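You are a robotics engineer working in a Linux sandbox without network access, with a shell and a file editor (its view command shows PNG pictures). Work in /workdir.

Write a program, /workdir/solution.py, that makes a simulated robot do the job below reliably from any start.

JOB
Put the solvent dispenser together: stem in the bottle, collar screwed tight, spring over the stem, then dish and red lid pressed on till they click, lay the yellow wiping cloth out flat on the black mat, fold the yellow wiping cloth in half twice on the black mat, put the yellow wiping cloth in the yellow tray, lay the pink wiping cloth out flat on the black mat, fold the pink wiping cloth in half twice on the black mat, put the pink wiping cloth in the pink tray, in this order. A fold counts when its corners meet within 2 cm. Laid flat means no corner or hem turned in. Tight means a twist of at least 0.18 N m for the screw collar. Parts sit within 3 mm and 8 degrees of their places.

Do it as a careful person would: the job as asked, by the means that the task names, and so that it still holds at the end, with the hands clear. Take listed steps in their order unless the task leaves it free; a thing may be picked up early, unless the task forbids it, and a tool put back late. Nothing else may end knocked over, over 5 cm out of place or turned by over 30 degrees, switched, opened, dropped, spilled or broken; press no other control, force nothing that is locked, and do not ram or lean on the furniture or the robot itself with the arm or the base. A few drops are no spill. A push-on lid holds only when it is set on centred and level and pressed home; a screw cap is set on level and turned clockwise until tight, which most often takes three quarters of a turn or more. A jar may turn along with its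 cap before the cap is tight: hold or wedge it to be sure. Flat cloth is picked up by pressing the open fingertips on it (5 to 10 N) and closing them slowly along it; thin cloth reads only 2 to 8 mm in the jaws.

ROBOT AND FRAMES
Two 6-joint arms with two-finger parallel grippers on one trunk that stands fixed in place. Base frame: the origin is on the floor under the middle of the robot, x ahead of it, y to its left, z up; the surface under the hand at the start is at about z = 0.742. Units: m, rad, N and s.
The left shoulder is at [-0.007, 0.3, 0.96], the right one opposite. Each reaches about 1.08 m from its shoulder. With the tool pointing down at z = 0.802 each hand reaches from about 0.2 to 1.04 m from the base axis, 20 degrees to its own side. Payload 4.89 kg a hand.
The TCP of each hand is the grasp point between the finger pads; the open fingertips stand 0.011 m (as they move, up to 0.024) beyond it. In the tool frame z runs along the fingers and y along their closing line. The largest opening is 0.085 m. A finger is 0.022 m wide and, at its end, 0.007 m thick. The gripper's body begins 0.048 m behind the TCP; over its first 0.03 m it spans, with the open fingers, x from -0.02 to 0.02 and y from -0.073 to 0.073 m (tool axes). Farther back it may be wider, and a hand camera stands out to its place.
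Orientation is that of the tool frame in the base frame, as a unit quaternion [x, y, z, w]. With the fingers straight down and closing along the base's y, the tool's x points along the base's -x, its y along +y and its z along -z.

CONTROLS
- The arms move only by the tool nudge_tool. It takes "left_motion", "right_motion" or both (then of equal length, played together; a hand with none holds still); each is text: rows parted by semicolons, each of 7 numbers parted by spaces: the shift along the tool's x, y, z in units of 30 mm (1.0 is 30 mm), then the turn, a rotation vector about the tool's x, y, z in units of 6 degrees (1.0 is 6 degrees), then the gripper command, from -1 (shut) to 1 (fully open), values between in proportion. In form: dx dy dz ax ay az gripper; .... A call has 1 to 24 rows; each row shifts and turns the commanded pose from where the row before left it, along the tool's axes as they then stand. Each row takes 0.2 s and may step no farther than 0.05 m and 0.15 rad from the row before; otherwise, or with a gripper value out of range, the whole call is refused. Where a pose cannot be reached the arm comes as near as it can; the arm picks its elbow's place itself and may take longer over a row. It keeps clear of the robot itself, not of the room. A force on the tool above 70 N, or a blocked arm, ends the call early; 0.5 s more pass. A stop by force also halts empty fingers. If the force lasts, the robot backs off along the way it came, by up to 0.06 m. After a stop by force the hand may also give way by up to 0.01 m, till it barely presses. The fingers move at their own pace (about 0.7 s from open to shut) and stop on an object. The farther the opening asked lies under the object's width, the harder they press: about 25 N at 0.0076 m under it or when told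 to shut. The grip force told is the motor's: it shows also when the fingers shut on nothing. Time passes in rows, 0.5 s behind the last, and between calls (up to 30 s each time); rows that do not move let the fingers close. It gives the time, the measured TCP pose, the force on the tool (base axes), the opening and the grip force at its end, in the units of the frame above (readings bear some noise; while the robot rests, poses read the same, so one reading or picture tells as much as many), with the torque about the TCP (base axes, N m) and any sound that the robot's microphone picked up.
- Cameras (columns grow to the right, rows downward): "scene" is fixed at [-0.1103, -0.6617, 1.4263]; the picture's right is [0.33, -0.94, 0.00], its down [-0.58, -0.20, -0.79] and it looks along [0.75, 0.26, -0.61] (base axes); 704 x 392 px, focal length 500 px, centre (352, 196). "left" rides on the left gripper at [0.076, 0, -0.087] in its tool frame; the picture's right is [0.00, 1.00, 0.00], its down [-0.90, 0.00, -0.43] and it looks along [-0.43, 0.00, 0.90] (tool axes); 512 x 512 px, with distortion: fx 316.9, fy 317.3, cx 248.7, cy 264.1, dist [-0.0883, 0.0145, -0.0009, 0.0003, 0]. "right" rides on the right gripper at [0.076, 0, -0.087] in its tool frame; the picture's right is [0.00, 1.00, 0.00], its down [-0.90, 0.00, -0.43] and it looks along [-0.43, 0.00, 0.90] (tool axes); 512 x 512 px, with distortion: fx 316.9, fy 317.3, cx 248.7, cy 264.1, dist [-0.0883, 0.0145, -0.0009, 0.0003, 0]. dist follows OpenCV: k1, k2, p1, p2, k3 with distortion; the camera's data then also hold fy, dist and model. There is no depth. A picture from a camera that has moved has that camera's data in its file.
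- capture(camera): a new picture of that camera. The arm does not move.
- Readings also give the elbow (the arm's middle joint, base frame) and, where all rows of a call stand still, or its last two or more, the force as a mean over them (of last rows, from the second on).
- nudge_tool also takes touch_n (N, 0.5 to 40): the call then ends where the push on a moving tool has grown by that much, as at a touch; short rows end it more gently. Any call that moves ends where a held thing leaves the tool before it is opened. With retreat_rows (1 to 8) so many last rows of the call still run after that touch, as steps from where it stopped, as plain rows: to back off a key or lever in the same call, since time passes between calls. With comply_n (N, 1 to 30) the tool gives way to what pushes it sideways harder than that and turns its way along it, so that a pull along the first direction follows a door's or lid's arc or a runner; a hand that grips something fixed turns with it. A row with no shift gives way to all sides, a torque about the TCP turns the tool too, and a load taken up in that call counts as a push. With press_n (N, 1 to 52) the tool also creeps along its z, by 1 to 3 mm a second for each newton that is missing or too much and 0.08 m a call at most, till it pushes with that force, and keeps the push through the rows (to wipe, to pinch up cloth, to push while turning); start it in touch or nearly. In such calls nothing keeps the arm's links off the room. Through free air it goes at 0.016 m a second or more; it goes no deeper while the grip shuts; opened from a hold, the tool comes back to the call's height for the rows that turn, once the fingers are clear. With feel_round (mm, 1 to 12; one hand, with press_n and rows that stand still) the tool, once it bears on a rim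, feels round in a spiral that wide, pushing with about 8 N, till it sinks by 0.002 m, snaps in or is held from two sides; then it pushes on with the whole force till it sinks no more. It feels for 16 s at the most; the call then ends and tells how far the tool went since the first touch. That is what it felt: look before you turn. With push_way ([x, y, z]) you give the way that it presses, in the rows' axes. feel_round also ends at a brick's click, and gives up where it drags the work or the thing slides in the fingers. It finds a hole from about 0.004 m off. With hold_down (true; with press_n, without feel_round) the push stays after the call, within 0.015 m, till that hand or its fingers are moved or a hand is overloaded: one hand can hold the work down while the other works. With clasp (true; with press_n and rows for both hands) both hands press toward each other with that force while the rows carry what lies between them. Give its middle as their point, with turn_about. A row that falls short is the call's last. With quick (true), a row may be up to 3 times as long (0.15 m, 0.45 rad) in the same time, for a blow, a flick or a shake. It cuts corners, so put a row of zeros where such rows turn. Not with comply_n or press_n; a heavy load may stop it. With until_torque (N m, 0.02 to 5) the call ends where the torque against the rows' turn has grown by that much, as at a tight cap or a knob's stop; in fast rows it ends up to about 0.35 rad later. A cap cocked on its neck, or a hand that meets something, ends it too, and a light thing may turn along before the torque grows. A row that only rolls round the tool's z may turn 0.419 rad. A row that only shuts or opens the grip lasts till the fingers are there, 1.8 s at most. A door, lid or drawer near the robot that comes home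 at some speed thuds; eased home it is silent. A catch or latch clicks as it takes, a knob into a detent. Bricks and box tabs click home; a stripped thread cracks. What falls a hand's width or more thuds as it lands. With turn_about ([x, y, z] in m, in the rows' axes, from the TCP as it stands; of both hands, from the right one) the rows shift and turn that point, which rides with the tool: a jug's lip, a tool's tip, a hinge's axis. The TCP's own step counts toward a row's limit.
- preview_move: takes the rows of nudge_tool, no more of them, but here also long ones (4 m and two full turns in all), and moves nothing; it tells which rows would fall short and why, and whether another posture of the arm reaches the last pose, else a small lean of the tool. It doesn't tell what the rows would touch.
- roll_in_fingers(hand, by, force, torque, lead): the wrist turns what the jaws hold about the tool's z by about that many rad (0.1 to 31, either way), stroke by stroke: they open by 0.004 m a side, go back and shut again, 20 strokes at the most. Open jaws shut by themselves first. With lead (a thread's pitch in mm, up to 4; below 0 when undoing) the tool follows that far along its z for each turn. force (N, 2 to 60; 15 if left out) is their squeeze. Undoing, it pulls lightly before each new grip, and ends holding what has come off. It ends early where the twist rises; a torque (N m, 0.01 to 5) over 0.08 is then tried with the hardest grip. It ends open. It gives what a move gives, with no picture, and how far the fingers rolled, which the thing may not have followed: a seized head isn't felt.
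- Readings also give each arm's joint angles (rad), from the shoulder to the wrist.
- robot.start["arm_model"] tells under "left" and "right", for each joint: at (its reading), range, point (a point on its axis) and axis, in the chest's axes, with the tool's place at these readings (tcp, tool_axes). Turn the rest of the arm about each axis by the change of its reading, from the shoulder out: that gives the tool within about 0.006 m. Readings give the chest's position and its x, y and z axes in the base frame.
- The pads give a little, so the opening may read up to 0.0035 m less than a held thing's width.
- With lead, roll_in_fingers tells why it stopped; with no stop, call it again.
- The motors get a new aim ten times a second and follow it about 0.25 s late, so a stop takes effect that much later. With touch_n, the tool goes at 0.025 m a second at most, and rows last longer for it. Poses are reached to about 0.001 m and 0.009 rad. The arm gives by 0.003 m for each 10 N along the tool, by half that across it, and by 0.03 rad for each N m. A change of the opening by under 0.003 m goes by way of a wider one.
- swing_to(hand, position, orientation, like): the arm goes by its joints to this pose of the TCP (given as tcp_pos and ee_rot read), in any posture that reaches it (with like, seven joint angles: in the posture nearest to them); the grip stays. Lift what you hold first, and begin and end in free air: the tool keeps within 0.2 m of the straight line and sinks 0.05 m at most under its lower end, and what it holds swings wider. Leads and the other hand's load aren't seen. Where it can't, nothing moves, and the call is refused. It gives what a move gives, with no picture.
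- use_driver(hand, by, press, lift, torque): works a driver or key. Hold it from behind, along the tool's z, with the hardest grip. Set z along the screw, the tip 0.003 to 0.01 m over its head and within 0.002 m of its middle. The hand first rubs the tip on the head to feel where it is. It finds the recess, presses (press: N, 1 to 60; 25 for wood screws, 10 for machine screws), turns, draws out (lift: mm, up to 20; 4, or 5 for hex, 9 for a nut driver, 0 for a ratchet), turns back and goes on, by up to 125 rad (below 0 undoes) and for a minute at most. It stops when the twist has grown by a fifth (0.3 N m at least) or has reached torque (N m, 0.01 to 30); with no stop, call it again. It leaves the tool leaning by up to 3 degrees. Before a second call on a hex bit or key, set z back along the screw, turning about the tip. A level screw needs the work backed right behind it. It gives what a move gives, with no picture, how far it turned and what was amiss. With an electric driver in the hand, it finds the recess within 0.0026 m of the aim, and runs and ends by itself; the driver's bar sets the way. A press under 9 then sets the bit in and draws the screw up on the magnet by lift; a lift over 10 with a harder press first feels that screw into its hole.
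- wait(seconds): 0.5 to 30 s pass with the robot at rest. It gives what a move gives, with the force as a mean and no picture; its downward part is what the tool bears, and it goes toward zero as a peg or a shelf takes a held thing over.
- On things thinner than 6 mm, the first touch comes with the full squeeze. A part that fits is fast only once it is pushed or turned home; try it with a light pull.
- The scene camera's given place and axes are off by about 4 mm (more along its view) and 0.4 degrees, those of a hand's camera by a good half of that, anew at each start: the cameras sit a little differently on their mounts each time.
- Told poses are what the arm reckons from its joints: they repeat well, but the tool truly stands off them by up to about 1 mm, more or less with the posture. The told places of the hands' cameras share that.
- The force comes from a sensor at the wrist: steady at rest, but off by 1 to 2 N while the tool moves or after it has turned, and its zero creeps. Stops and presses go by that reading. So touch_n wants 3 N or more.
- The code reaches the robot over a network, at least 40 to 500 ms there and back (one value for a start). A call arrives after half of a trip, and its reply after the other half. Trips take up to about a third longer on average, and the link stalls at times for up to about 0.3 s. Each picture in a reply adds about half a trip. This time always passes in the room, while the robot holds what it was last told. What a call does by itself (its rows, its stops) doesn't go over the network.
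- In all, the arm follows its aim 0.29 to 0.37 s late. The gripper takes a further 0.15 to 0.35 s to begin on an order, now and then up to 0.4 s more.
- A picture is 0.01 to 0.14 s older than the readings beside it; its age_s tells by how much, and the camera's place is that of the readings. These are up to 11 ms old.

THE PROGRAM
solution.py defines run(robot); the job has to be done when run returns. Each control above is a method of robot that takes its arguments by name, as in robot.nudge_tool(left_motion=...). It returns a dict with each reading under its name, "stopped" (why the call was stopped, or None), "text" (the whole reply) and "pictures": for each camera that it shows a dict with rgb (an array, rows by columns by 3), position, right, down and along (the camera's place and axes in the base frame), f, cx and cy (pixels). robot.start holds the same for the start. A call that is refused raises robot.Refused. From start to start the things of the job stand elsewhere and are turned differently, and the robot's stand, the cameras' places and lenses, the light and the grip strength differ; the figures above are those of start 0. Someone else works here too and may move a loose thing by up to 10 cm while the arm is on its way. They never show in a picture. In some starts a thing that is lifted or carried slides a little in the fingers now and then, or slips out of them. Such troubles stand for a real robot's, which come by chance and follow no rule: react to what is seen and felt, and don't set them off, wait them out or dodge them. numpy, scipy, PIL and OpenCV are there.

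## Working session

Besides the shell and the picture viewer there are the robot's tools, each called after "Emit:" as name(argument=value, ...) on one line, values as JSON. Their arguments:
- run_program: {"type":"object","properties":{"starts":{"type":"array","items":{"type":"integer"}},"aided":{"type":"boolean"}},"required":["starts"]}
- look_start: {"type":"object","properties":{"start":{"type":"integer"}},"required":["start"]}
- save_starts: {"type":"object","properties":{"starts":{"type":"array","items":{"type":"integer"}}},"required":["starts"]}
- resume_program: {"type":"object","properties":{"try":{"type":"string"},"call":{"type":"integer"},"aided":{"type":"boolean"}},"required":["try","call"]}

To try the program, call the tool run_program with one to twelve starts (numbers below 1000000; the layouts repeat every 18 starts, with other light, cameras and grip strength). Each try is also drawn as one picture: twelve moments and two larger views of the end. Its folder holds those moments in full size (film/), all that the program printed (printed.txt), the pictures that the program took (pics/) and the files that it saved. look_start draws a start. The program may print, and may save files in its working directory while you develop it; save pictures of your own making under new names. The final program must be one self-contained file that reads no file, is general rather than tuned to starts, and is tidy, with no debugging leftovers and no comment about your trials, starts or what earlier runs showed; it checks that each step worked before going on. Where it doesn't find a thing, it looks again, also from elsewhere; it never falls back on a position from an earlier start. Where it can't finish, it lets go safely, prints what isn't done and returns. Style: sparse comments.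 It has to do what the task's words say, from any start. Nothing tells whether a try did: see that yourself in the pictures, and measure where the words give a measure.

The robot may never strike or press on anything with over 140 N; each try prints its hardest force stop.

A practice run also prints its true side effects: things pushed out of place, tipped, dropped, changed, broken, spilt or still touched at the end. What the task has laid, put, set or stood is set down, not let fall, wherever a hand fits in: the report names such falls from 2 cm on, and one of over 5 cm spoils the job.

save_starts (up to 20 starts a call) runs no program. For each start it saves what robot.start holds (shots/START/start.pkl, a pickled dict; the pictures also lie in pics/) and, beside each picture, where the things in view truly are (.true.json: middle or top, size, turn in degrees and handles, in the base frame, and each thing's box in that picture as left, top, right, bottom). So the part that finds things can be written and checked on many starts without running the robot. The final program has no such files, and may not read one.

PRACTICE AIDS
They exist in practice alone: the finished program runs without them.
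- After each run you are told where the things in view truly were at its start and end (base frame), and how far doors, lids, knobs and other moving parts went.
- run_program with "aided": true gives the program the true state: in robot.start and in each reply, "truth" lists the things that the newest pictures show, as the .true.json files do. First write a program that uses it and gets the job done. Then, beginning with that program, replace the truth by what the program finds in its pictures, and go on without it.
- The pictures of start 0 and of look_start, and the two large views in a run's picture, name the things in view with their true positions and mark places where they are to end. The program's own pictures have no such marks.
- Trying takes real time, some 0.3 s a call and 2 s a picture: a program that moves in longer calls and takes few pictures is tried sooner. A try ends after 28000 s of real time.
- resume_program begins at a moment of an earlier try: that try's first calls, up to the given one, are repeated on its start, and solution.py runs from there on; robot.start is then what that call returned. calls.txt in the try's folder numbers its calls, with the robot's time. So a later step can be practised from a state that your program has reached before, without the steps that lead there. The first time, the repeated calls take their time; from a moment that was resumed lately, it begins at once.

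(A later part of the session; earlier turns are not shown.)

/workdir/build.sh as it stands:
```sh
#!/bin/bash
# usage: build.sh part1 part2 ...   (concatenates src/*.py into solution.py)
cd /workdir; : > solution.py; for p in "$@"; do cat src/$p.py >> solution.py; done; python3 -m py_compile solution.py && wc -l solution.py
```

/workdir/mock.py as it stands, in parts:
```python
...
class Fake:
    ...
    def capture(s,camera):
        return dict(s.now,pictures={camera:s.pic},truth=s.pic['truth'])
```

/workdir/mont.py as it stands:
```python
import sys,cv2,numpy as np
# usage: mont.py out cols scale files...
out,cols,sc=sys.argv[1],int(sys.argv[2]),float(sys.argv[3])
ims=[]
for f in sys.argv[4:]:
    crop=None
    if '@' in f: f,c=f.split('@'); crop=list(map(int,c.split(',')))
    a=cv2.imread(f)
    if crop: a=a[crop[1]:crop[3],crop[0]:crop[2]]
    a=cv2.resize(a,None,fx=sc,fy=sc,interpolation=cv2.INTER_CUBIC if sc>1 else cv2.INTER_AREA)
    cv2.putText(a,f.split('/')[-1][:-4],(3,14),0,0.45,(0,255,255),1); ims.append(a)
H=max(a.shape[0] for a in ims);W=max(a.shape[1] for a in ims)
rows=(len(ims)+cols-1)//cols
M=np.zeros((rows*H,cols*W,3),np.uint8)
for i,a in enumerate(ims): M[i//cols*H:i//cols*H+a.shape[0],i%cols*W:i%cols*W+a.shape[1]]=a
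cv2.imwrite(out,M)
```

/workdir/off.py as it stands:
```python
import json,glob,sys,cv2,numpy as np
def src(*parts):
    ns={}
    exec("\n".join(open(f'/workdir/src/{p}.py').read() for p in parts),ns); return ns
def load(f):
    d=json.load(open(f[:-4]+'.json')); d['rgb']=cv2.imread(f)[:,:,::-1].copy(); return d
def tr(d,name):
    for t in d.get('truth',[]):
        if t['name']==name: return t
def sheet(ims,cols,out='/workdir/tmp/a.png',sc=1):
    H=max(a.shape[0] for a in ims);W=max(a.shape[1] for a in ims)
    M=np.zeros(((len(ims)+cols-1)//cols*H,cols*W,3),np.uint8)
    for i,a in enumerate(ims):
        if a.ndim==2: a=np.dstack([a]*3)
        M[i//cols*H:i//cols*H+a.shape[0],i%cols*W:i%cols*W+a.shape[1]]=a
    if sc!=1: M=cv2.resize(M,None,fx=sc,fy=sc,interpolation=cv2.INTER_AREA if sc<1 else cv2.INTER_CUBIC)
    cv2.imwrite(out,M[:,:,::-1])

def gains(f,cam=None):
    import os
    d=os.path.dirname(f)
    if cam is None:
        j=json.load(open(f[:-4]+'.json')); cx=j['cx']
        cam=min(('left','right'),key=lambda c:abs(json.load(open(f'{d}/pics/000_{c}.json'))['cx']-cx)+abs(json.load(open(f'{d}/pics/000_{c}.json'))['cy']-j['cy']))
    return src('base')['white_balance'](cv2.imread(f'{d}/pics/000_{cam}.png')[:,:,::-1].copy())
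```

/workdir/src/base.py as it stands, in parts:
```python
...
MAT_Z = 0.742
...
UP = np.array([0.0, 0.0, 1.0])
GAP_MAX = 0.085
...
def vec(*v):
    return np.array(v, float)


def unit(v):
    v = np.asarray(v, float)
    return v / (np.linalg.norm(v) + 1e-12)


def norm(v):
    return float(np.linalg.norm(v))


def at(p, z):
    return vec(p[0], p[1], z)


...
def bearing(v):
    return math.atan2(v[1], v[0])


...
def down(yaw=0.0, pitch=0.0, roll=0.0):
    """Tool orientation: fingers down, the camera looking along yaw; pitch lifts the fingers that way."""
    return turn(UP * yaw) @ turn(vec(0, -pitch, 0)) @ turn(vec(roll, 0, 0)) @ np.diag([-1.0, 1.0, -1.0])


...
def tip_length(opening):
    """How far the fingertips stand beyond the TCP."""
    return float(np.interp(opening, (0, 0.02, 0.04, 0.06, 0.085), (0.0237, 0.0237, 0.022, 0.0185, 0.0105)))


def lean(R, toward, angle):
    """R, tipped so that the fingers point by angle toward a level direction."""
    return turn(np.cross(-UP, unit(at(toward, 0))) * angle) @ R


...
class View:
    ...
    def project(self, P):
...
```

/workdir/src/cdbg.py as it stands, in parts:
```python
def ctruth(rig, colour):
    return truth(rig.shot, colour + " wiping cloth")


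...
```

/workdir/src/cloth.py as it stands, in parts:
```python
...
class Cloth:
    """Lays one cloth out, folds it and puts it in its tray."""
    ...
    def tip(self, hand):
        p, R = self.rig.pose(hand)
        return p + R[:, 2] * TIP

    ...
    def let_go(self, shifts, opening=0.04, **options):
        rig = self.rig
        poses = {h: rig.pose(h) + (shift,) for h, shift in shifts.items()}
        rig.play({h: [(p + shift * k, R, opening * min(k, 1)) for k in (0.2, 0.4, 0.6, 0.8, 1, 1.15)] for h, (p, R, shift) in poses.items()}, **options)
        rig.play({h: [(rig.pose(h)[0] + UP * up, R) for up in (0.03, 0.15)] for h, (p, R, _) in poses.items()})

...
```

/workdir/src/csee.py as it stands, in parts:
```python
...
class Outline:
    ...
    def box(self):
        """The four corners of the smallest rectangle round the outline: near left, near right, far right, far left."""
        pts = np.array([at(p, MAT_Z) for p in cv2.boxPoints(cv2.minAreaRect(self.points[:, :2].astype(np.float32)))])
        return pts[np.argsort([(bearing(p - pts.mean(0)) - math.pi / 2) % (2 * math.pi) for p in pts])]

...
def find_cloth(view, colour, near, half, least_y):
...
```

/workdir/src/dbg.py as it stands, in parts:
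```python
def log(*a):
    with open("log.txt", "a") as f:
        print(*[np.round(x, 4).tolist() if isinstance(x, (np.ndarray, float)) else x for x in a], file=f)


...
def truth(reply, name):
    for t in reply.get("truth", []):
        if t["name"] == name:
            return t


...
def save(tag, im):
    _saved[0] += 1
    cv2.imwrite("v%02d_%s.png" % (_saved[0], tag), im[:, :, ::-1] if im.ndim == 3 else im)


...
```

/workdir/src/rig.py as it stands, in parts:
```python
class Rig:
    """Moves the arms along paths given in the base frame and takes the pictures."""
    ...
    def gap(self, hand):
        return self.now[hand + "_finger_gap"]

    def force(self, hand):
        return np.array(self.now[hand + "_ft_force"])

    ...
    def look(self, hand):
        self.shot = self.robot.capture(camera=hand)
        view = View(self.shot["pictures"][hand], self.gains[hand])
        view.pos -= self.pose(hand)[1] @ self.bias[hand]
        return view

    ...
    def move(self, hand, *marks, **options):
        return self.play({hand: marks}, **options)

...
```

```bash
cd /workdir
for R in $(ls -d runs/018_* | sort -V); do echo "== $R"; grep -v -E "^  H|^scan|^take|^took|^pinched|^  S" $R/log.txt | sed -E 's/np.float64//g' | cut -c1-150; done | head -330
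```

```text
== runs/018_start319
var 45 pink
  T heap [[0.783, -0.186, 0.746], [0.797, -0.268, 0.764], [0.741, -0.188, 0.799], [0.791, -0.073, 0.741]] 0.27 0.807 
closed 0.05 7 5 [(0.004, (6.1))] 12.7
stretch 0.2527 0.2886 True [0.3, -2.5, -0.1] [0.3, 2.2, -0.2]
  T lay [[0.51, -0.521, 0.743], [0.573, -0.632, 0.749], [0.523, -0.41, 0.746], [0.678, -0.306, 0.743]] 0.5 0.769 
hems [4.7, 5.4, 7.7, 10.2, 12.1] 115.9
relay 0 3
other grip
closed 0.032 7 5 [(0.0024, (8.4)), (0.002, (7.3))] 125.7
stretch 0.1761 0.2254 False [0.2, -2.7, -0.1] [-0.1, 2.2, 0.1]
  T lay [[0.661, -0.619, 0.743], [0.409, -0.609, 0.743], [0.37, -0.366, 0.743], [0.642, -0.342, 0.743]] 0.95 0.761 
hems [3.9, 14.8, 15.1] 145.8
wiped 154.3 [0.6375, -0.3642, 0.7685] yaw -1.20 F [-1.2, -0.2, 2.6] Tz 0.0 gap 0.0  
wiped 154.3 [0.6588, -0.5894, 0.768] yaw 1.20 F [-2.4, -0.4, 4.2] Tz 0.01 gap 0.0  
  T wiped [[0.676, -0.618, 0.743], [0.412, -0.622, 0.746], [0.379, -0.364, 0.743], [0.653, -0.342, 0.743]] 0.99 0.761 
closed 0.045 7 5 [(0.0088, (6.1)), (0.0024, (10.0))] 170.1
  T fold1 [[0.59, -0.627, 0.755], [0.578, -0.601, 0.743], [0.602, -0.349, 0.743], [0.595, -0.352, 0.745]] 0.5 0.76 
closed 0.05 12 5 [(0.0036, (7.3))] 197.8
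closed 0.05 20 5 [(0.0032, (1.2))] 205.0
closed 0.035 12 3 [(0.0036, (1.9))] 210.8
closed 0.05 7 2 [(0.0032, (6.0))] 215.6
TROUBLE no crease
== runs/018_start337
var 62 yellow
  T heap [[0.465, -0.128, 0.746], [0.452, -0.229, 0.741], [0.46, -0.273, 0.749], [0.643, -0.163, 0.741]] 0.34 0.793 
closed 0.05 7 5 [(0.0024, (6.6))] 17.0
stretch 0.2641 0.2945 True [0.0, -2.1, -0.5] [0.0, 1.8, 0.0]
  T lay [[0.496, -0.364, 0.743], [0.654, -0.279, 0.741], [0.552, -0.525, 0.749], [0.561, -0.614, 0.743]] 0.59 0.762 
hems [1.6, 6.8, 10.0, 12.7, 12.9] 81.6
relay 1 3
closed 0.032 7 5 [(0.004, (7.1)), (0.0048, (4.2))] 89.9
stretch 0.2279 0.2476 True [0.0, -2.8, -0.1] [0.3, 2.1, 0.1]
  T lay [[0.413, -0.35, 0.743], [0.687, -0.345, 0.748], [0.684, -0.621, 0.746], [0.418, -0.611, 0.744]] 0.96 0.756 
hems [2.0, 15.3] 106.9
wiped 114.6 [0.6885, -0.367, 0.7695] yaw -1.22 F [-0.3, -0.1, 0.7] Tz 0.01 gap 0.0  
wiped 114.6 [0.7033, -0.5904, 0.7674] yaw 1.20 F [-2.4, 0.2, 3.1] Tz -0.03 gap 0.0  
  T wiped [[0.435, -0.348, 0.743], [0.711, -0.344, 0.748], [0.714, -0.62, 0.746], [0.445, -0.623, 0.745]] 1.0 0.751 
closed 0.045 7 5 [(0.0024, (7.0)), (0.0088, (7.1))] 134.9
  T fold1 [[0.609, -0.343, 0.746], [0.613, -0.352, 0.749], [0.606, -0.628, 0.746], [0.589, -0.617, 0.743]] 0.5 0.76 
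closed 0.035 12 3 [(0.0024, (1.3))] 160.7
closed 0.05 7 2 [(0.0044, (7.0))] 170.5
closed 0.07 7 2 [(0.004, (8.0))] 176.4
closed 0.05 12 1 [(0.0052, (1.4))] 185.5
TROUBLE no crease
== runs/018_start342
var 50 yellow
  T heap [[0.466, -0.011, 0.74], [0.477, -0.12, 0.741], [0.483, -0.166, 0.755], [0.662, -0.058, 0.741]] 0.33 0.786 
closed 0.05 7 5 [(0.0043, (7.2))] 16.2
stretch 0.234 0.2599 True [0.2, -0.8, -0.2] [0.3, 1.2, 0.1]
  T lay [[0.518, -0.516, 0.744], [0.543, -0.245, 0.757], [0.672, -0.242, 0.741], [0.662, -0.502, 0.744]] 0.74 0.761 
hems [1.4, 10.9, 13.6] 99.4
relay 1 3
closed 0.032 7 5 [(0.0028, (6.1)), (0.0024, (18.6))] 107.2
stretch 0.2431 0.2503 True [-0.1, -2.0, 0.4] [0.2, 1.2, 0.2]
  T lay [[0.456, -0.567, 0.743], [0.442, -0.302, 0.749], [0.712, -0.274, 0.744], [0.713, -0.545, 0.752]] 0.95 0.761 
hems [2.0, 14.7] 123.2
wiped 130.5 [0.7148, -0.3011, 0.7683] yaw -1.21 F [-1.0, -0.7, 2.0] Tz -0.02 gap 0.0  
wiped 130.5 [0.735, -0.5249, 0.7676] yaw 1.20 F [-3.1, -0.3, 4.3] Tz -0.01 gap 0.0  
  T wiped [[0.475, -0.565, 0.743], [0.468, -0.292, 0.751], [0.74, -0.274, 0.744], [0.743, -0.545, 0.752]] 1.0 0.752 
closed 0.045 7 5 [(0.0024, (6.0)), (0.0024, (8.9))] 146.3
  T fold1 [[0.659, -0.572, 0.748], [0.642, -0.299, 0.743], [0.662, -0.294, 0.745], [0.658, -0.563, 0.756]] 0.52 0.756 
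closed 0.05 7 2 [(0.008, (7.3))] 170.9
  T fold2 [[0.658, -0.571, 0.749], [0.642, -0.3, 0.743], [0.672, -0.345, 0.745], [0.656, -0.523, 0.755]] 0.47 0.779 
stow 0
closed 0.044 8 5 [(0.0, (7.7))] 187.2
closed 0.044 14 5 [(0.0036, (19.7))] 192.5
TROUBLE no packet
== runs/018_start355
var 65 pink
  T heap [[0.783, -0.186, 0.746], [0.797, -0.268, 0.764], [0.741, -0.188, 0.799], [0.791, -0.073, 0.741]] 0.27 0.807 
closed 0.05 7 5 [(0.0084, (7.9))] 12.6
stretch 0.2519 0.2762 True [0.3, -2.6, 0.1] [-0.1, 1.9, 0.2]
  T lay [[0.565, -0.53, 0.754], [0.667, -0.285, 0.741], [0.497, -0.345, 0.743], [0.542, -0.597, 0.743]] 0.63 0.761 
hems [2.2, 7.4, 9.8, 12.8] 91.3
relay 1 3
closed 0.032 7 5 [(0.0024, (6.6)), (0.0032, (8.6))] 100.8
stretch 0.2264 0.2465 True [0.1, -1.4, 0.1] [0.3, 0.8, -0.2]
  T lay [[0.673, -0.622, 0.743], [0.675, -0.349, 0.745], [0.425, -0.349, 0.743], [0.42, -0.62, 0.743]] 0.96 0.757 
hems [0.8, 15.2, 15.5] 119.6
wiped 128.9 [0.6663, -0.3715, 0.7688] yaw -1.21 F [-0.7, 0.0, 2.5] Tz -0.03 gap 0.0  
wiped 128.9 [0.6769, -0.598, 0.7672] yaw 1.20 F [-2.2, -0.9, 3.3] Tz -0.02 gap 0.0  
  T wiped [[0.702, -0.621, 0.743], [0.697, -0.349, 0.744], [0.425, -0.347, 0.743], [0.427, -0.623, 0.743]] 0.99 0.75 
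closed 0.045 7 5 [(0.0024, (6.8)), (0.01, (2.8))] 151.2
  T fold1 [[0.604, -0.633, 0.743], [0.625, -0.357, 0.743], [0.593, -0.347, 0.744], [0.591, -0.619, 0.743]] 0.55 0.757 
closed 0.035 12 3 [(0.0019, (1.7))] 176.0
closed 0.05 12 5 [(0.0089, (11.2))] 182.7
  T fold2 [[0.581, -0.433, 0.743], [0.579, -0.434, 0.745], [0.584, -0.388, 0.743], [0.532, -0.56, 0.743]] 0.23 0.79 
stow 0
closed 0.044 8 5 [(0.0048, (9.4))] 201.1
closed 0.044 14 5 [(0.004, (15.5))] 205.4
TROUBLE no packet
== runs/018_start360
var 28 yellow
  T heap [[0.466, -0.011, 0.74], [0.477, -0.12, 0.741], [0.483, -0.166, 0.755], [0.662, -0.058, 0.741]] 0.33 0.786 
closed 0.05 7 5 [(0.0024, (7.0))] 14.9
stretch 0.2482 0.2971 True [0.1, -2.5, -0.1] [-0.4, 1.4, 0.0]
  T lay [[0.689, -0.426, 0.743], [0.681, -0.219, 0.758], [0.492, -0.352, 0.743], [0.613, -0.566, 0.743]] 0.65 0.78 
hems [3.2] 79.1
relay 1 3
closed 0.032 7 5 [(0.0024, (6.9)), (0.0024, (7.5))] 87.5
stretch 0.221 0.2538 True [0.2, -1.4, -0.1] [-0.5, 2.0, 0.0]
  T lay [[0.71, -0.572, 0.743], [0.717, -0.297, 0.743], [0.471, -0.293, 0.743], [0.457, -0.544, 0.743]] 0.91 0.764 
hems [0.7, 15.1, 15.3] 105.5
wiped 113.3 [0.7215, -0.3116, 0.7689] yaw -1.21 F [-1.0, -0.2, 0.6] Tz 0.01 gap 0.0  
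wiped 113.3 [0.7249, -0.5424, 0.7677] yaw 1.19 F [-1.8, -0.7, 2.7] Tz 0.0 gap 0.0  
  T wiped [[0.74, -0.571, 0.743], [0.742, -0.297, 0.743], [0.473, -0.292, 0.743], [0.472, -0.558, 0.744]] 0.99 0.757 
closed 0.045 7 5 [(0.0024, (6.6)), (0.0024, (7.0))] 127.4
  T fold1 [[0.663, -0.569, 0.744], [0.654, -0.295, 0.745], [0.654, -0.294, 0.743], [0.659, -0.568, 0.743]] 0.51 0.754 
closed 0.05 12 5 [(0.004, (12.0))] 153.6
closed 0.05 12 1 [(0.0032, (11.3))] 159.7
closed 0.05 20 5 [(0.0092, (18.6))] 165.7
  T fold2 [[0.653, -0.391, 0.744], [0.64, -0.396, 0.755], [0.587, -0.301, 0.749], [0.507, -0.488, 0.743]] 0.26 0.787 
stow 1
closed 0.05 20 5 [(0.012, (21.8))] 183.3
closed 0.05 12 5 [(0.008, (13.8))] 194.3
closed 0.05 7 2 [(0.0064, (7.6))] 201.8
TROUBLE no packet
== runs/018_start373
var 68 yellow
  T heap [[0.465, -0.128, 0.746], [0.452, -0.229, 0.741], [0.46, -0.273, 0.749], [0.643, -0.163, 0.741]] 0.34 0.793 
closed 0.05 7 5 [(0.0027, (6.5))] 17.6
stretch 0.2439 0.2989 True [0.2, -1.6, -0.3] [0.0, 1.0, 0.3]
  T lay [[0.608, -0.479, 0.743], [0.653, -0.262, 0.741], [0.434, -0.417, 0.743], [0.583, -0.639, 0.743]] 0.78 0.766 
hems [1.1] 84.8
relay 1 3
closed 0.032 7 5 [(0.0035, (6.0)), (0.0025, (7.1))] 93.7
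stretch 0.2367 0.2878 False [0.3, -0.1, -0.2] [0.0, 0.7, -0.2]
  T lay [[0.645, -0.638, 0.743], [0.695, -0.491, 0.743], [0.608, -0.655, 0.753], [0.412, -0.636, 0.746]] 0.49 0.788 
hems [10.8] 111.3
== runs/018_start378
var 54 yellow
  T heap [[0.466, -0.011, 0.74], [0.477, -0.12, 0.741], [0.483, -0.166, 0.755], [0.662, -0.058, 0.741]] 0.33 0.786 
closed 0.05 7 5 [(0.0085, (7.2))] 17.2
stretch 0.2321 0.2466 True [-0.1, -1.2, 0.5] [-0.6, 0.9, 0.0]
  T lay [[0.504, -0.508, 0.744], [0.533, -0.241, 0.753], [0.688, -0.236, 0.741], [0.675, -0.49, 0.748]] 0.76 0.763 
hems [1.2, 11.6, 15.1] 86.3
relay 0 3
closed 0.032 7 5 [(0.002, (6.6)), (0.0024, (6.5))] 93.6
stretch 0.1966 0.2123 True [0.7, -1.6, 0.9] [0.2, 1.6, 0.8]
  T lay [[0.444, -0.56, 0.743], [0.432, -0.308, 0.746], [0.702, -0.279, 0.747], [0.715, -0.552, 0.743]] 0.96 0.759 
hems [2.1, 14.7] 110.4
wiped 117.7 [0.6948, -0.3046, 0.7689] yaw -1.21 F [-1.2, -0.6, 3.5] Tz 0.01 gap 0.0  
wiped 117.7 [0.7133, -0.529, 0.7676] yaw 1.20 F [-3.0, 0.0, 5.1] Tz 0.01 gap 0.0  
  T wiped [[0.453, -0.568, 0.743], [0.44, -0.307, 0.746], [0.713, -0.28, 0.748], [0.728, -0.552, 0.743]] 0.98 0.755 
closed 0.045 7 5 [(0.0024, (7.2)), (0.0024, (7.1))] 137.4
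  T fold1 [[0.66, -0.575, 0.743], [0.656, -0.309, 0.743], [0.66, -0.297, 0.748], [0.659, -0.57, 0.746]] 0.51 0.756 
closed 0.035 12 3 [(0.0024, (4.4))] 163.2
closed 0.05 12 1 [(0.0027, (12.0))] 172.2
closed 0.07 7 2 [(0.0031, (6.0))] 179.2
closed 0.05 7 2 [(0.0044, (7.2))] 189.6
TROUBLE no crease
== runs/018_start391
var 55 pink
  T heap [[0.783, -0.186, 0.746], [0.797, -0.268, 0.764], [0.741, -0.188, 0.799], [0.791, -0.073, 0.741]] 0.27 0.807 
closed 0.05 7 5 [(0.0024, (7.1))] 18.7
stretch 0.2846 0.2936 True [0.1, -3.5, 0.2] [-0.3, 2.2, 0.1]
  T lay [[0.438, -0.403, 0.746], [0.639, -0.249, 0.751], [0.543, -0.493, 0.743], [0.568, -0.592, 0.748]] 0.61 0.772 
hems [3.9, 5.9] 94.3
relay 0 3
closed 0.032 7 5 [(0.0065, (9.2)), (0.0067, (5.1))] 103.7
stretch 0.1611 0.1727 True [-0.1, -2.6, 0.3] [-0.1, 2.6, 0.4]
  T lay [[0.401, -0.418, 0.743], [0.66, -0.353, 0.745], [0.599, -0.583, 0.744], [0.431, -0.561, 0.744]] 0.8 0.771 
hems [] 123.4
wiped 132.4 [0.6656, -0.3725, 0.7693] yaw -1.21 F [-0.8, -0.6, 1.3] Tz 0.02 gap 0.0  
wiped 132.4 [0.6926, -0.5727, 0.7659] yaw 1.20 F [-3.3, 0.1, 4.6] Tz 0.03 gap 0.0  
  T wiped [[0.421, -0.401, 0.743], [0.686, -0.355, 0.743], [0.6, -0.583, 0.744], [0.431, -0.561, 0.743]] 0.83 0.773 
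closed 0.045 7 5 [(0.0027, (6.6)), (0.01, (7.3))] 155.8
  T fold1 [[0.601, -0.352, 0.748], [0.611, -0.362, 0.743], [0.583, -0.637, 0.756], [0.609, -0.614, 0.749]] 0.51 0.761 
closed 0.05 20 5 [(0.0024, (0.7))] 181.7
closed 0.07 7 2 [(0.0043, (4.8))] 189.2
closed 0.05 12 1 [(0.0043, (42.6))] 196.0
closed 0.05 7 2 [(0.0043, (2.1))] 208.7
TROUBLE no crease
== runs/018_start396
var 69 pink
  T heap [[0.779, -0.095, 0.741], [0.834, -0.173, 0.779], [0.75, -0.104, 0.774], [0.823, -0.014, 0.741]] 0.25 0.797 
closed 0.05 7 5 [(0.006, (7.6))] 15.6
stretch 0.2333 0.2713 True [0.5, -2.7, -0.1] [-0.2, 2.1, 0.5]
  T lay [[0.617, -0.491, 0.767], [0.582, -0.545, 0.743], [0.541, -0.278, 0.748], [0.702, -0.242, 0.741]] 0.62 0.767 
hems [1.3, 9.0, 13.1] 138.3
relay 1 3
closed 0.032 7 5 [(0.0023, (7.5)), (0.0028, (7.3))] 147.2
stretch 0.2458 0.2592 True [0.2, -2.3, 0.1] [-0.4, 1.8, 0.1]
  T lay [[0.71, -0.564, 0.743], [0.436, -0.569, 0.743], [0.43, -0.301, 0.743], [0.707, -0.294, 0.744]] 0.97 0.761 
hems [1.5, 15.8, 16.1] 163.6
closed 0.045 7 5 [(0.0023, (5.2)), (0.0023, (6.6))] 172.7
  T fold1 [[0.664, -0.569, 0.744], [0.662, -0.573, 0.743], [0.661, -0.295, 0.743], [0.663, -0.298, 0.747]] 0.5 0.752 
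closed 0.05 7 2 [(0.0021, (6.2))] 193.8
closed 0.05 12 5 [(0.0032, (11.3))] 205.0
closed 0.035 12 3 [(0.0053, (11.7))] 215.4
closed 0.05 12 1 [(0.0023, (10.6))] 224.3
TROUBLE no crease
== runs/018_start409
var 43 pink
  T heap [[0.783, -0.186, 0.746], [0.797, -0.268, 0.764], [0.741, -0.188, 0.799], [0.791, -0.073, 0.741]] 0.27 0.807 
closed 0.05 7 5 [(0.0015, (6.9))] 12.6
stretch 0.2713 0.2935 True [0.0, -2.4, 0.2] [-0.1, 2.3, -0.5]
  T lay [[0.547, -0.511, 0.745], [0.631, -0.275, 0.749], [0.464, -0.401, 0.743], [0.586, -0.622, 0.743]] 0.59 0.764 
hems [2.1, 6.1, 12.5, 13.5, 16.6] 78.3
relay 0 3
other grip
closed 0.032 7 5 [(0.0036, (6.9)), (0.0027, (6.5))] 87.0
stretch 0.1987 0.2241 True [0.6, -2.7, 0.0] [0.3, 2.5, 0.3]
  T lay [[0.668, -0.624, 0.743], [0.651, -0.356, 0.761], [0.403, -0.365, 0.743], [0.396, -0.629, 0.743]] 0.96 0.761 
hems [1.6, 15.1, 16.2] 105.2
wiped 113.3 [0.6449, -0.3747, 0.7693] yaw -1.22 F [-1.9, -0.9, 2.6] Tz 0.02 gap 0.0  
wiped 113.3 [0.6658, -0.6012, 0.7679] yaw 1.20 F [-2.4, -0.9, 4.1] Tz -0.02 gap 0.0  
  T wiped [[0.69, -0.622, 0.743], [0.667, -0.355, 0.761], [0.402, -0.366, 0.743], [0.413, -0.637, 0.743]] 0.99 0.761 
closed 0.045 7 5 [(0.0024, (7.5)), (0.0024, (6.3))] 128.5
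  T fold1 [[0.614, -0.621, 0.744], [0.611, -0.351, 0.761], [0.606, -0.345, 0.749], [0.607, -0.621, 0.743]] 0.53 0.761 
closed 0.05 12 1 [(0.0057, (11.9))] 153.3
  T fold2 [[0.623, -0.475, 0.743], [0.599, -0.443, 0.767], [0.541, -0.371, 0.752], [0.543, -0.576, 0.743]] 0.28 0.783 
stow 1
closed 0.05 12 5 [(0.0045, (11.5))] 176.9
closed 0.05 20 5 [(0.0072, (21.4))] 183.0
closed 0.05 12 1 [(0.0057, (12.3))] 189.4
TROUBLE no packet
== runs/018_start414
var 55 pink
  T heap [[0.779, -0.095, 0.741], [0.834, -0.173, 0.779], [0.75, -0.104, 0.774], [0.823, -0.014, 0.741]] 0.25 0.797 
closed 0.05 7 5 [(0.0044, (7.4))] 12.0
stretch 0.2837 0.3059 True [0.2, -3.3, 0.2] [-0.1, 2.1, -0.6]
  T lay [[0.682, -0.224, 0.763], [0.543, -0.44, 0.746], [0.648, -0.593, 0.754], [0.543, -0.426, 0.743]] 0.43 0.781 
hems [] 80.0
== runs/018_start432
var 18 yellow
  T heap [[0.466, -0.011, 0.74], [0.477, -0.12, 0.741], [0.483, -0.166, 0.755], [0.662, -0.058, 0.741]] 0.33 0.786 
closed 0.05 7 5 [(0.0041, (7.4))] 12.6
stretch 0.2348 0.2514 True [0.5, -1.6, 0.0] [-0.2, 1.8, 0.2]
  T lay [[0.66, -0.587, 0.743], [0.666, -0.497, 0.755], [0.684, -0.233, 0.741], [0.585, -0.435, 0.743]] 0.39 0.769 
hems [6.2, 8.4, 8.4, 9.0, 12.4] 87.5
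```

```bash
cd /workdir; cat > r2.py <<'E'
import sys,glob,os,re
from off import *
# r2.py batch cols size tags...
b,cols,size=sys.argv[1],int(sys.argv[2]),int(sys.argv[3]); tags=sys.argv[4:]
ims=[]
for r in sorted(glob.glob(f'runs/{b}*'),key=lambda s:(s[:8],int(s.split('start')[1]))):
    fs=[f for f in sorted(glob.glob(r+'/v*.png'),key=lambda f:int(re.search(r'/v(\d+)',f).group(1))) if f.split('_')[-1][:-4] in tags][-cols:]
    for k in range(cols):
        a=np.zeros((size,size,3),np.uint8)
        if k<len(fs):
            a=cv2.imread(fs[k])[:,:,::-1]
            if a.shape[0]==a.shape[1] and a.shape[0]>550:
                lab=a[-40:,:220].copy(); a=a[70:-70,70:-70].copy(); a[-40:,:220]=lab
            a=cv2.resize(a,(size,size),interpolation=cv2.INTER_AREA)
            cv2.putText(a,r.split('start')[1]+' '+os.path.basename(fs[k])[1:-4],(2,12),0,.42,(0,255,255),1)
        ims.append(a)
sheet(ims,cols*int(os.environ.get('K',1)))
E
K=2 python3 r2.py 018 5 200 lay wiped fold1 fold2 end
```

```text
(no output)
```

View /workdir/tmp/a.png

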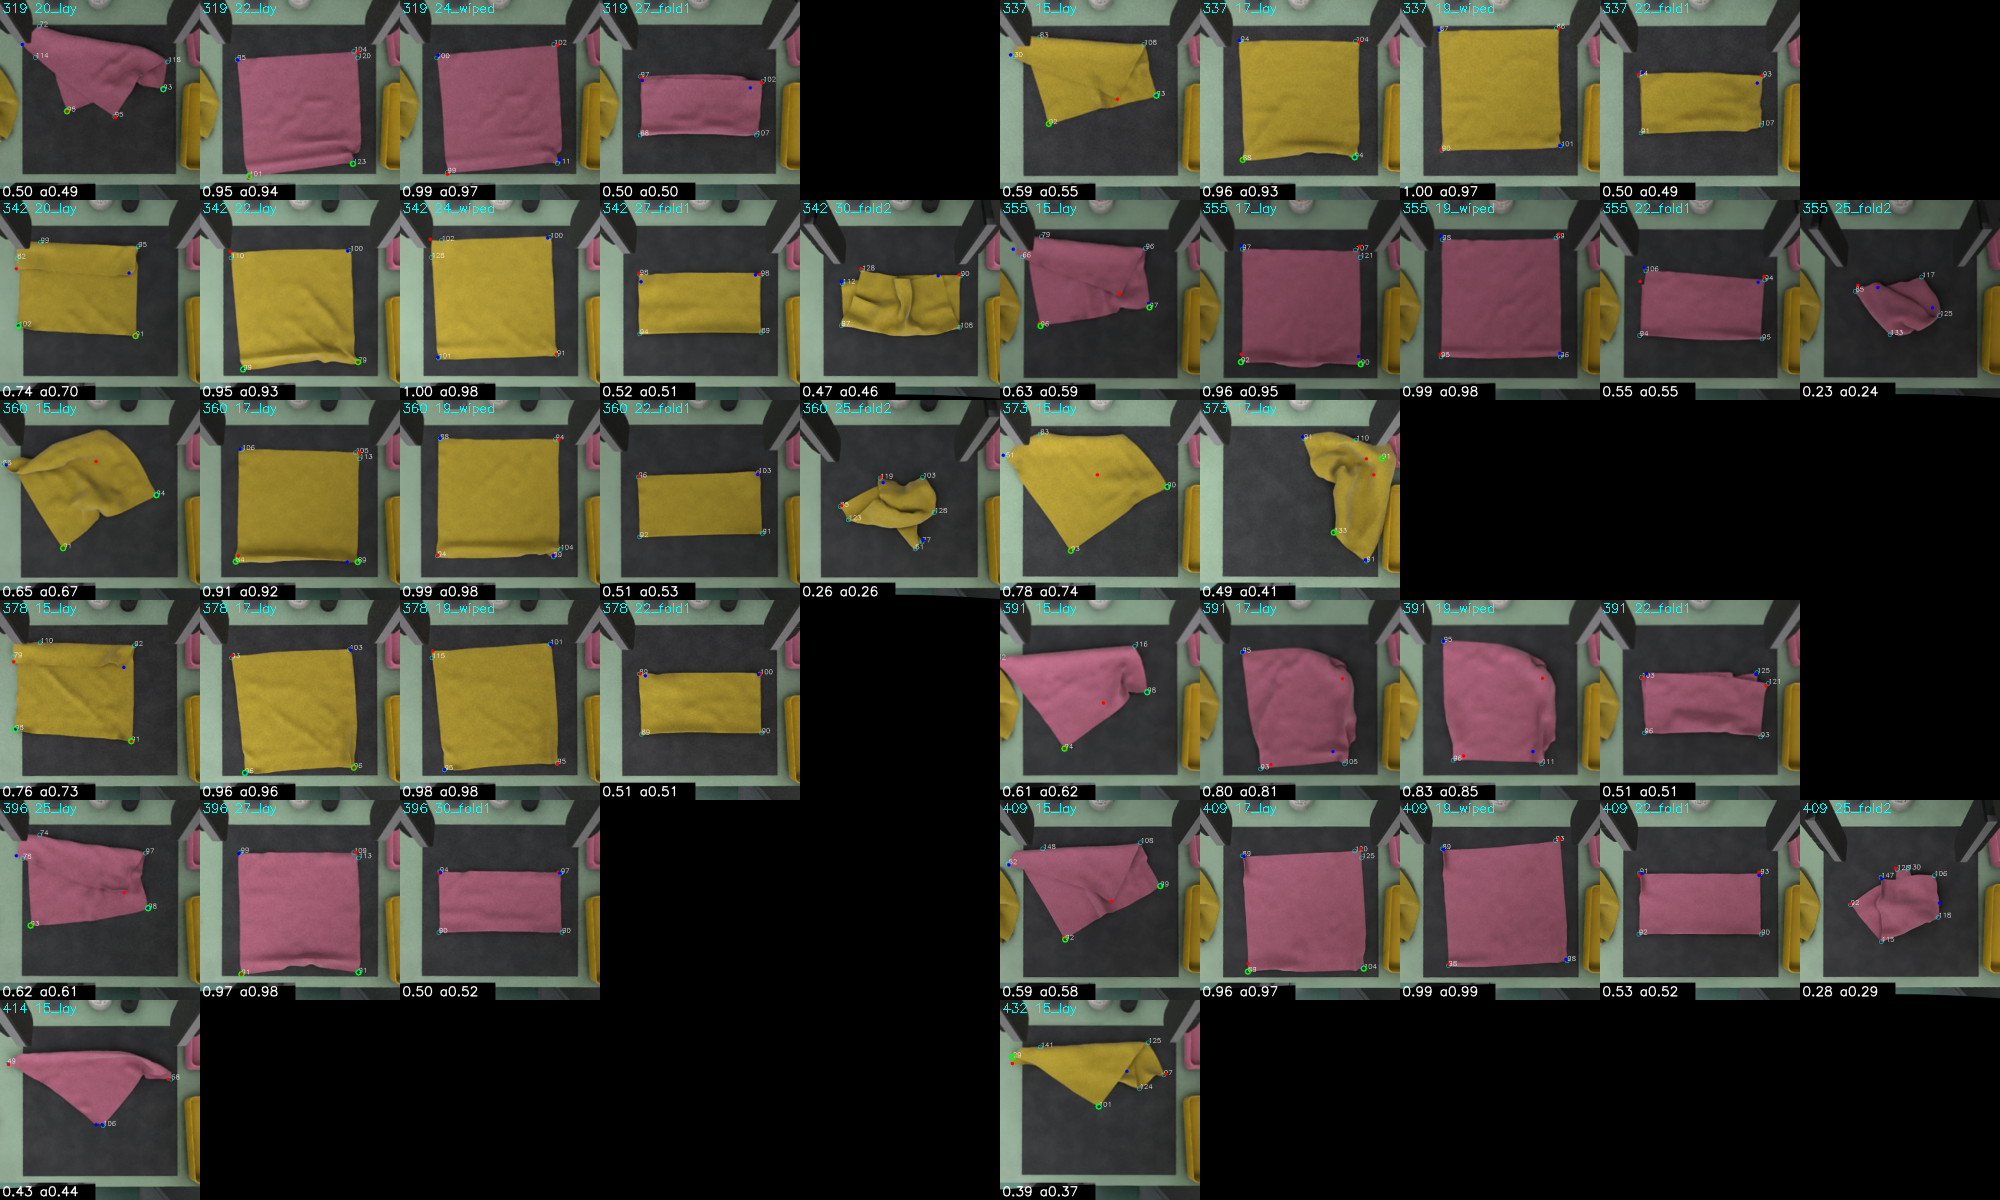

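```bash
cd /workdir
grep -n -E "capture" runs/018_start396/calls.txt | tail -5 | cut -c1-150;  grep -n -E "capture" runs/018_start360/calls.txt | tail -6| cut -c1-150; grep -n -E "capture" runs/018_start378/calls.txt | tail -3| cut -c1-150
cat > src/x9.py <<'E'

def scoop(c, hand, edge, into, yaw, o, roll0, roll1, travel, force, peek=None, out=0.006):
    rig = c.rig

    def pose(k, z):
        roll = roll0 + (roll1 - roll0) * k
        R = lean(down(yaw), into, roll)
        y = R[:, 1] * np.sign(R[:, 1] @ into)
        pad = at(edge + into * (travel * k - out), z + 0.007 * abs(math.sin(roll)))
        return pad + y * o * (1 - k) / 2 - R[:, 2] * tip_length(o * (1 - k)), R, o * (1 - k)

    p, R, _ = pose(0, MAT_Z)
    rig.move(hand, (p + UP * 0.07, R, o), (p + UP * 0.015, R))
    rig.move(hand, (p - UP * 0.004, R), step=0.005, touch_n=5)
    z = MAT_Z + rig.pose(hand)[0][2] - p[2]
    log("touch", z - MAT_Z, rig.force(hand))
    for ks in ((0, 0, 0.125, 0.25, 0.375, 0.5), (0.625, 0.75, 0.875, 1, 1)):
        rig.move(hand, *[pose(k, z) for k in ks], press_n=force)
        z += rig.pose(hand)[0][2] - pose(ks[-1], z)[0][2]
        log("  at", z - MAT_Z, rig.gap(hand), rig.force(hand))
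        if peek: peek()
    return pose


def run(robot):
    rig = Rig(robot) if "left" in robot.start["pictures"] else None
E
sed -n 1,5p runs/018_start396/calls.txt | cut -c1-200
```

```text
78:78 127.4 s capture
83:83 138.4 s capture
94:94 163.8 s capture
100:100 175.6 s capture
105:105 186.3 s capture
58:58 105.7 s capture
64:64 118.5 s capture
70:70 131.2 s capture
75:75 141.4 s capture
84:84 167.3 s capture
89:89 176.2 s capture
62:62 123.5 s capture
68:68 140.5 s capture
73:73 151.9 s capture
1 3.6 s nudge_tool
2 3.7 s capture
3 5.9 s nudge_tool
4 7.4 s nudge_tool
5 15.6 s nudge_tool
```

```bash
cd /workdir; python3 - <<'E'
s=open('src/x9.py').read()
s=s[:s.index('def run(robot)')]+'''def resumed(robot):
    pics = robot.start.setdefault("pictures", {})
    if "right" not in pics:
        pics["right"] = robot.capture(camera="right")["pictures"]["right"]
    pics.setdefault("left", pics["right"])
    rig = Rig(robot)
    t = robot.capture(camera="scene")
    mat = np.array(truth(t, "black mat")["top"])
    colour = min(("yellow", "pink"), key=lambda k: norm(np.array((truth(t, k + " wiping cloth") or {"centre": [9, 9, 9]})["centre"]) - mat))
    rig.wall = mat[0] + 0.445
    return rig, mat, colour, Cloth(rig, mat, colour)


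def run(robot):
    rig, mat, colour, c = resumed(robot)
    o = find_cloth(rig.look("right"), colour, mat, 0.3, mat[1] - 0.19)
    nl, nr, fr, fl = o.box()
    into, across = unit(nl - fl), unit(fl - fr)
    rig.move("left", (fl + vec(0, 0.16, 0.11), down(-1.57, 0.95), GAP_MAX))

    def peek():
        v = rig.look("left")
        u = v.project(at(c.tip("right"), MAT_Z + 0.02)).astype(int)
        n = int(317 * 0.06 / norm(v.pos - c.tip("right")))
        save("peek", cv2.resize(cv2.getRectSubPix(v.rgb, (2 * n, 2 * n), (int(u[0]), int(u[1])))[::-1, ::-1], (300, 300), interpolation=cv2.INTER_CUBIC))

    for along, v in TESTS:
        log("TEST", v)
        edge = fl - across * along
        pose = scoop(c, "right", edge, into, bearing(across), *v, peek=peek)
        p, R = rig.pose("right")
        rig.move("right", (p + UP * 0.05 + into * 0.005, R))
        peek()
        log("  lifted", rig.gap("right"), ctruth(rig, colour)["own_corners"])
        rig.move("right", (p + UP * 0.003 - into * (v[3] - 0.025), R))
        c.let_go({"right": -into * 0.03}, 0.03)
        peek()
'''
open('src/x9.py','w').write(s)
open('src/p.py','w').write('''TESTS = [(0.02, (0.045, 0.1, 0.1, 0.045, 8)), (0.255, (0.045, 0.3, 0.3, 0.045, 8)), (0.1, (0.045, 0.0, 0.0, 0.045, 15)), (0.18, (0.045, 0.1, 0.35, 0.045, 8))]
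''')
E
./build.sh base see csee rig dbg cdbg cloth p x9
```

```text
1178 solution.py
```

Emit:
resume_program(try="018_start396", call=105, aided=true)

```text
start 396: the program ran to its end; ended at 251 s after 51 calls; force stops 0; side effects: none; picture: runs/019_start396/film.png
truly, at the start (base frame, m): pump stem middle [0.967, -0.609, 0.751], turned 172.0 degrees; bronze spring middle [0.89, -0.495, 0.748], turned 4.0 degrees; screw collar middle [0.825, -0.502, 0.749], turned 12.0 degrees; steel dish middle [0.868, -0.578, 0.749], turned 90.0 degrees; red dust lid middle [0.947, -0.46, 0.748], turned 152.0 degrees; yellow wiping cloth middle [0.534, -0.106, 0.755], its own corners [[0.466, -0.011, 0.74], [0.477, -0.12, 0.741], [0.483, -0.166, 0.755], [0.662, -0.058, 0.741]], 33% lying open; black mat top [0.6, -0.435, 0.742], turned -90.0 degrees; yellow tray top [0.517, -0.729, 0.744], turned -86.0 degrees; pink wiping cloth middle [0.79, -0.099, 0.758], its own corners [[0.779, -0.095, 0.741], [0.834, -0.173, 0.779], [0.75, -0.104, 0.774], [0.823, -0.014, 0.741]], 25% lying open; pink tray top [0.766, -0.727, 0.744], turned -90.0 degrees; brass thumb nut middle [0.545, 0.067, 0.748], turned -90.0 degrees; brass thumb nut middle [0.607, 0.067, 0.748], turned -90.0 degrees; mist hood middle [0.545, 0.128, 0.765], turned -90.0 degrees; mist hood middle [0.607, 0.128, 0.765], turned -90.0 degrees; mist hood middle [0.545, 0.19, 0.765], turned -90.0 degrees; red link plug middle [0.67, 0.13, 0.752], turned -90.0 degrees
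truly, at the end (base frame, m): pump stem middle [0.967, -0.609, 0.751], turned 172.0 degrees; bronze spring middle [0.89, -0.495, 0.748], turned 4.0 degrees; screw collar middle [0.825, -0.502, 0.749], turned 12.0 degrees; steel dish middle [0.868, -0.578, 0.749], turned 90.0 degrees; red dust lid middle [0.947, -0.46, 0.748], turned 152.0 degrees; yellow wiping cloth middle [0.534, -0.106, 0.755], its own corners [[0.466, -0.011, 0.74], [0.477, -0.12, 0.741], [0.483, -0.166, 0.755], [0.662, -0.058, 0.741]], 33% lying open; black mat top [0.6, -0.435, 0.742], turned -90.0 degrees; yellow tray top [0.517, -0.729, 0.744], turned -86.0 degrees; pink wiping cloth middle [0.647, -0.429, 0.75], its own corners [[0.693, -0.518, 0.743], [0.683, -0.524, 0.743], [0.7, -0.314, 0.743], [0.722, -0.322, 0.743]], 40% lying open; pink tray top [0.766, -0.727, 0.744], turned -90.0 degrees; dispenser bottle middle [0.84, -0.435, 0.786], turned -90.0 degrees; pink tray middle [0.766, -0.727, 0.755], turned -90.0 degrees; yellow tray middle [0.517, -0.729, 0.755], turned -86.0 degrees
```

```bash
cd /workdir; R=$(ls -d runs/* | sort | tail -1); echo $R; cat $R/log.txt | cut -c1-170; python3 mont.py tmp/a.png 8 0.8 $R/v*_peek.png
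```

```text
runs/019_start396
TEST (0.045, 0.1, 0.1, 0.045, 8)
touch 0.0009 [-0.7, 0.1, 0.6]
  at 0.0006 0.0232 [5.7, -0.4, 6.8]
  at 0.0021 0.006 [3.4, 0.5, 5.5]
  lifted 0.006 [[0.67, -0.555, 0.743], [0.668, -0.558, 0.743], [0.624, -0.295, 0.79], [0.625, -0.298, 0.794]]
TEST (0.045, 0.3, 0.3, 0.045, 8)
touch 0.0004 [-0.9, 0.6, 0.6]
  at 0.0004 0.0228 [3.8, 1.3, 4.8]
  at 0.0014 0.0048 [3.2, -0.5, 6.2]
  lifted 0.0048 [[0.625, -0.563, 0.793], [0.623, -0.564, 0.79], [0.678, -0.306, 0.744], [0.686, -0.31, 0.75]]
TEST (0.045, 0.0, 0.0, 0.045, 15)
touch 0.0034 [-0.7, -0.3, 1.3]
  at 0.0029 0.0232 [6.0, -0.2, 14.8]
  at 0.003 0.0044 [7.5, 1.3, 15.9]
  lifted 0.0039 [[0.682, -0.54, 0.743], [0.681, -0.543, 0.743], [0.675, -0.334, 0.76], [0.675, -0.332, 0.773]]
TEST (0.045, 0.1, 0.35, 0.045, 8)
touch 0.0031 [-0.4, 0.5, 0.8]
  at 0.0019 0.0228 [3.9, -0.6, 9.5]
  at 0.0036 0.0037 [3.0, -0.6, 4.7]
  lifted 0.0032 [[0.668, -0.51, 0.752], [0.666, -0.512, 0.743], [0.699, -0.323, 0.743], [0.72, -0.336, 0.743]]
```

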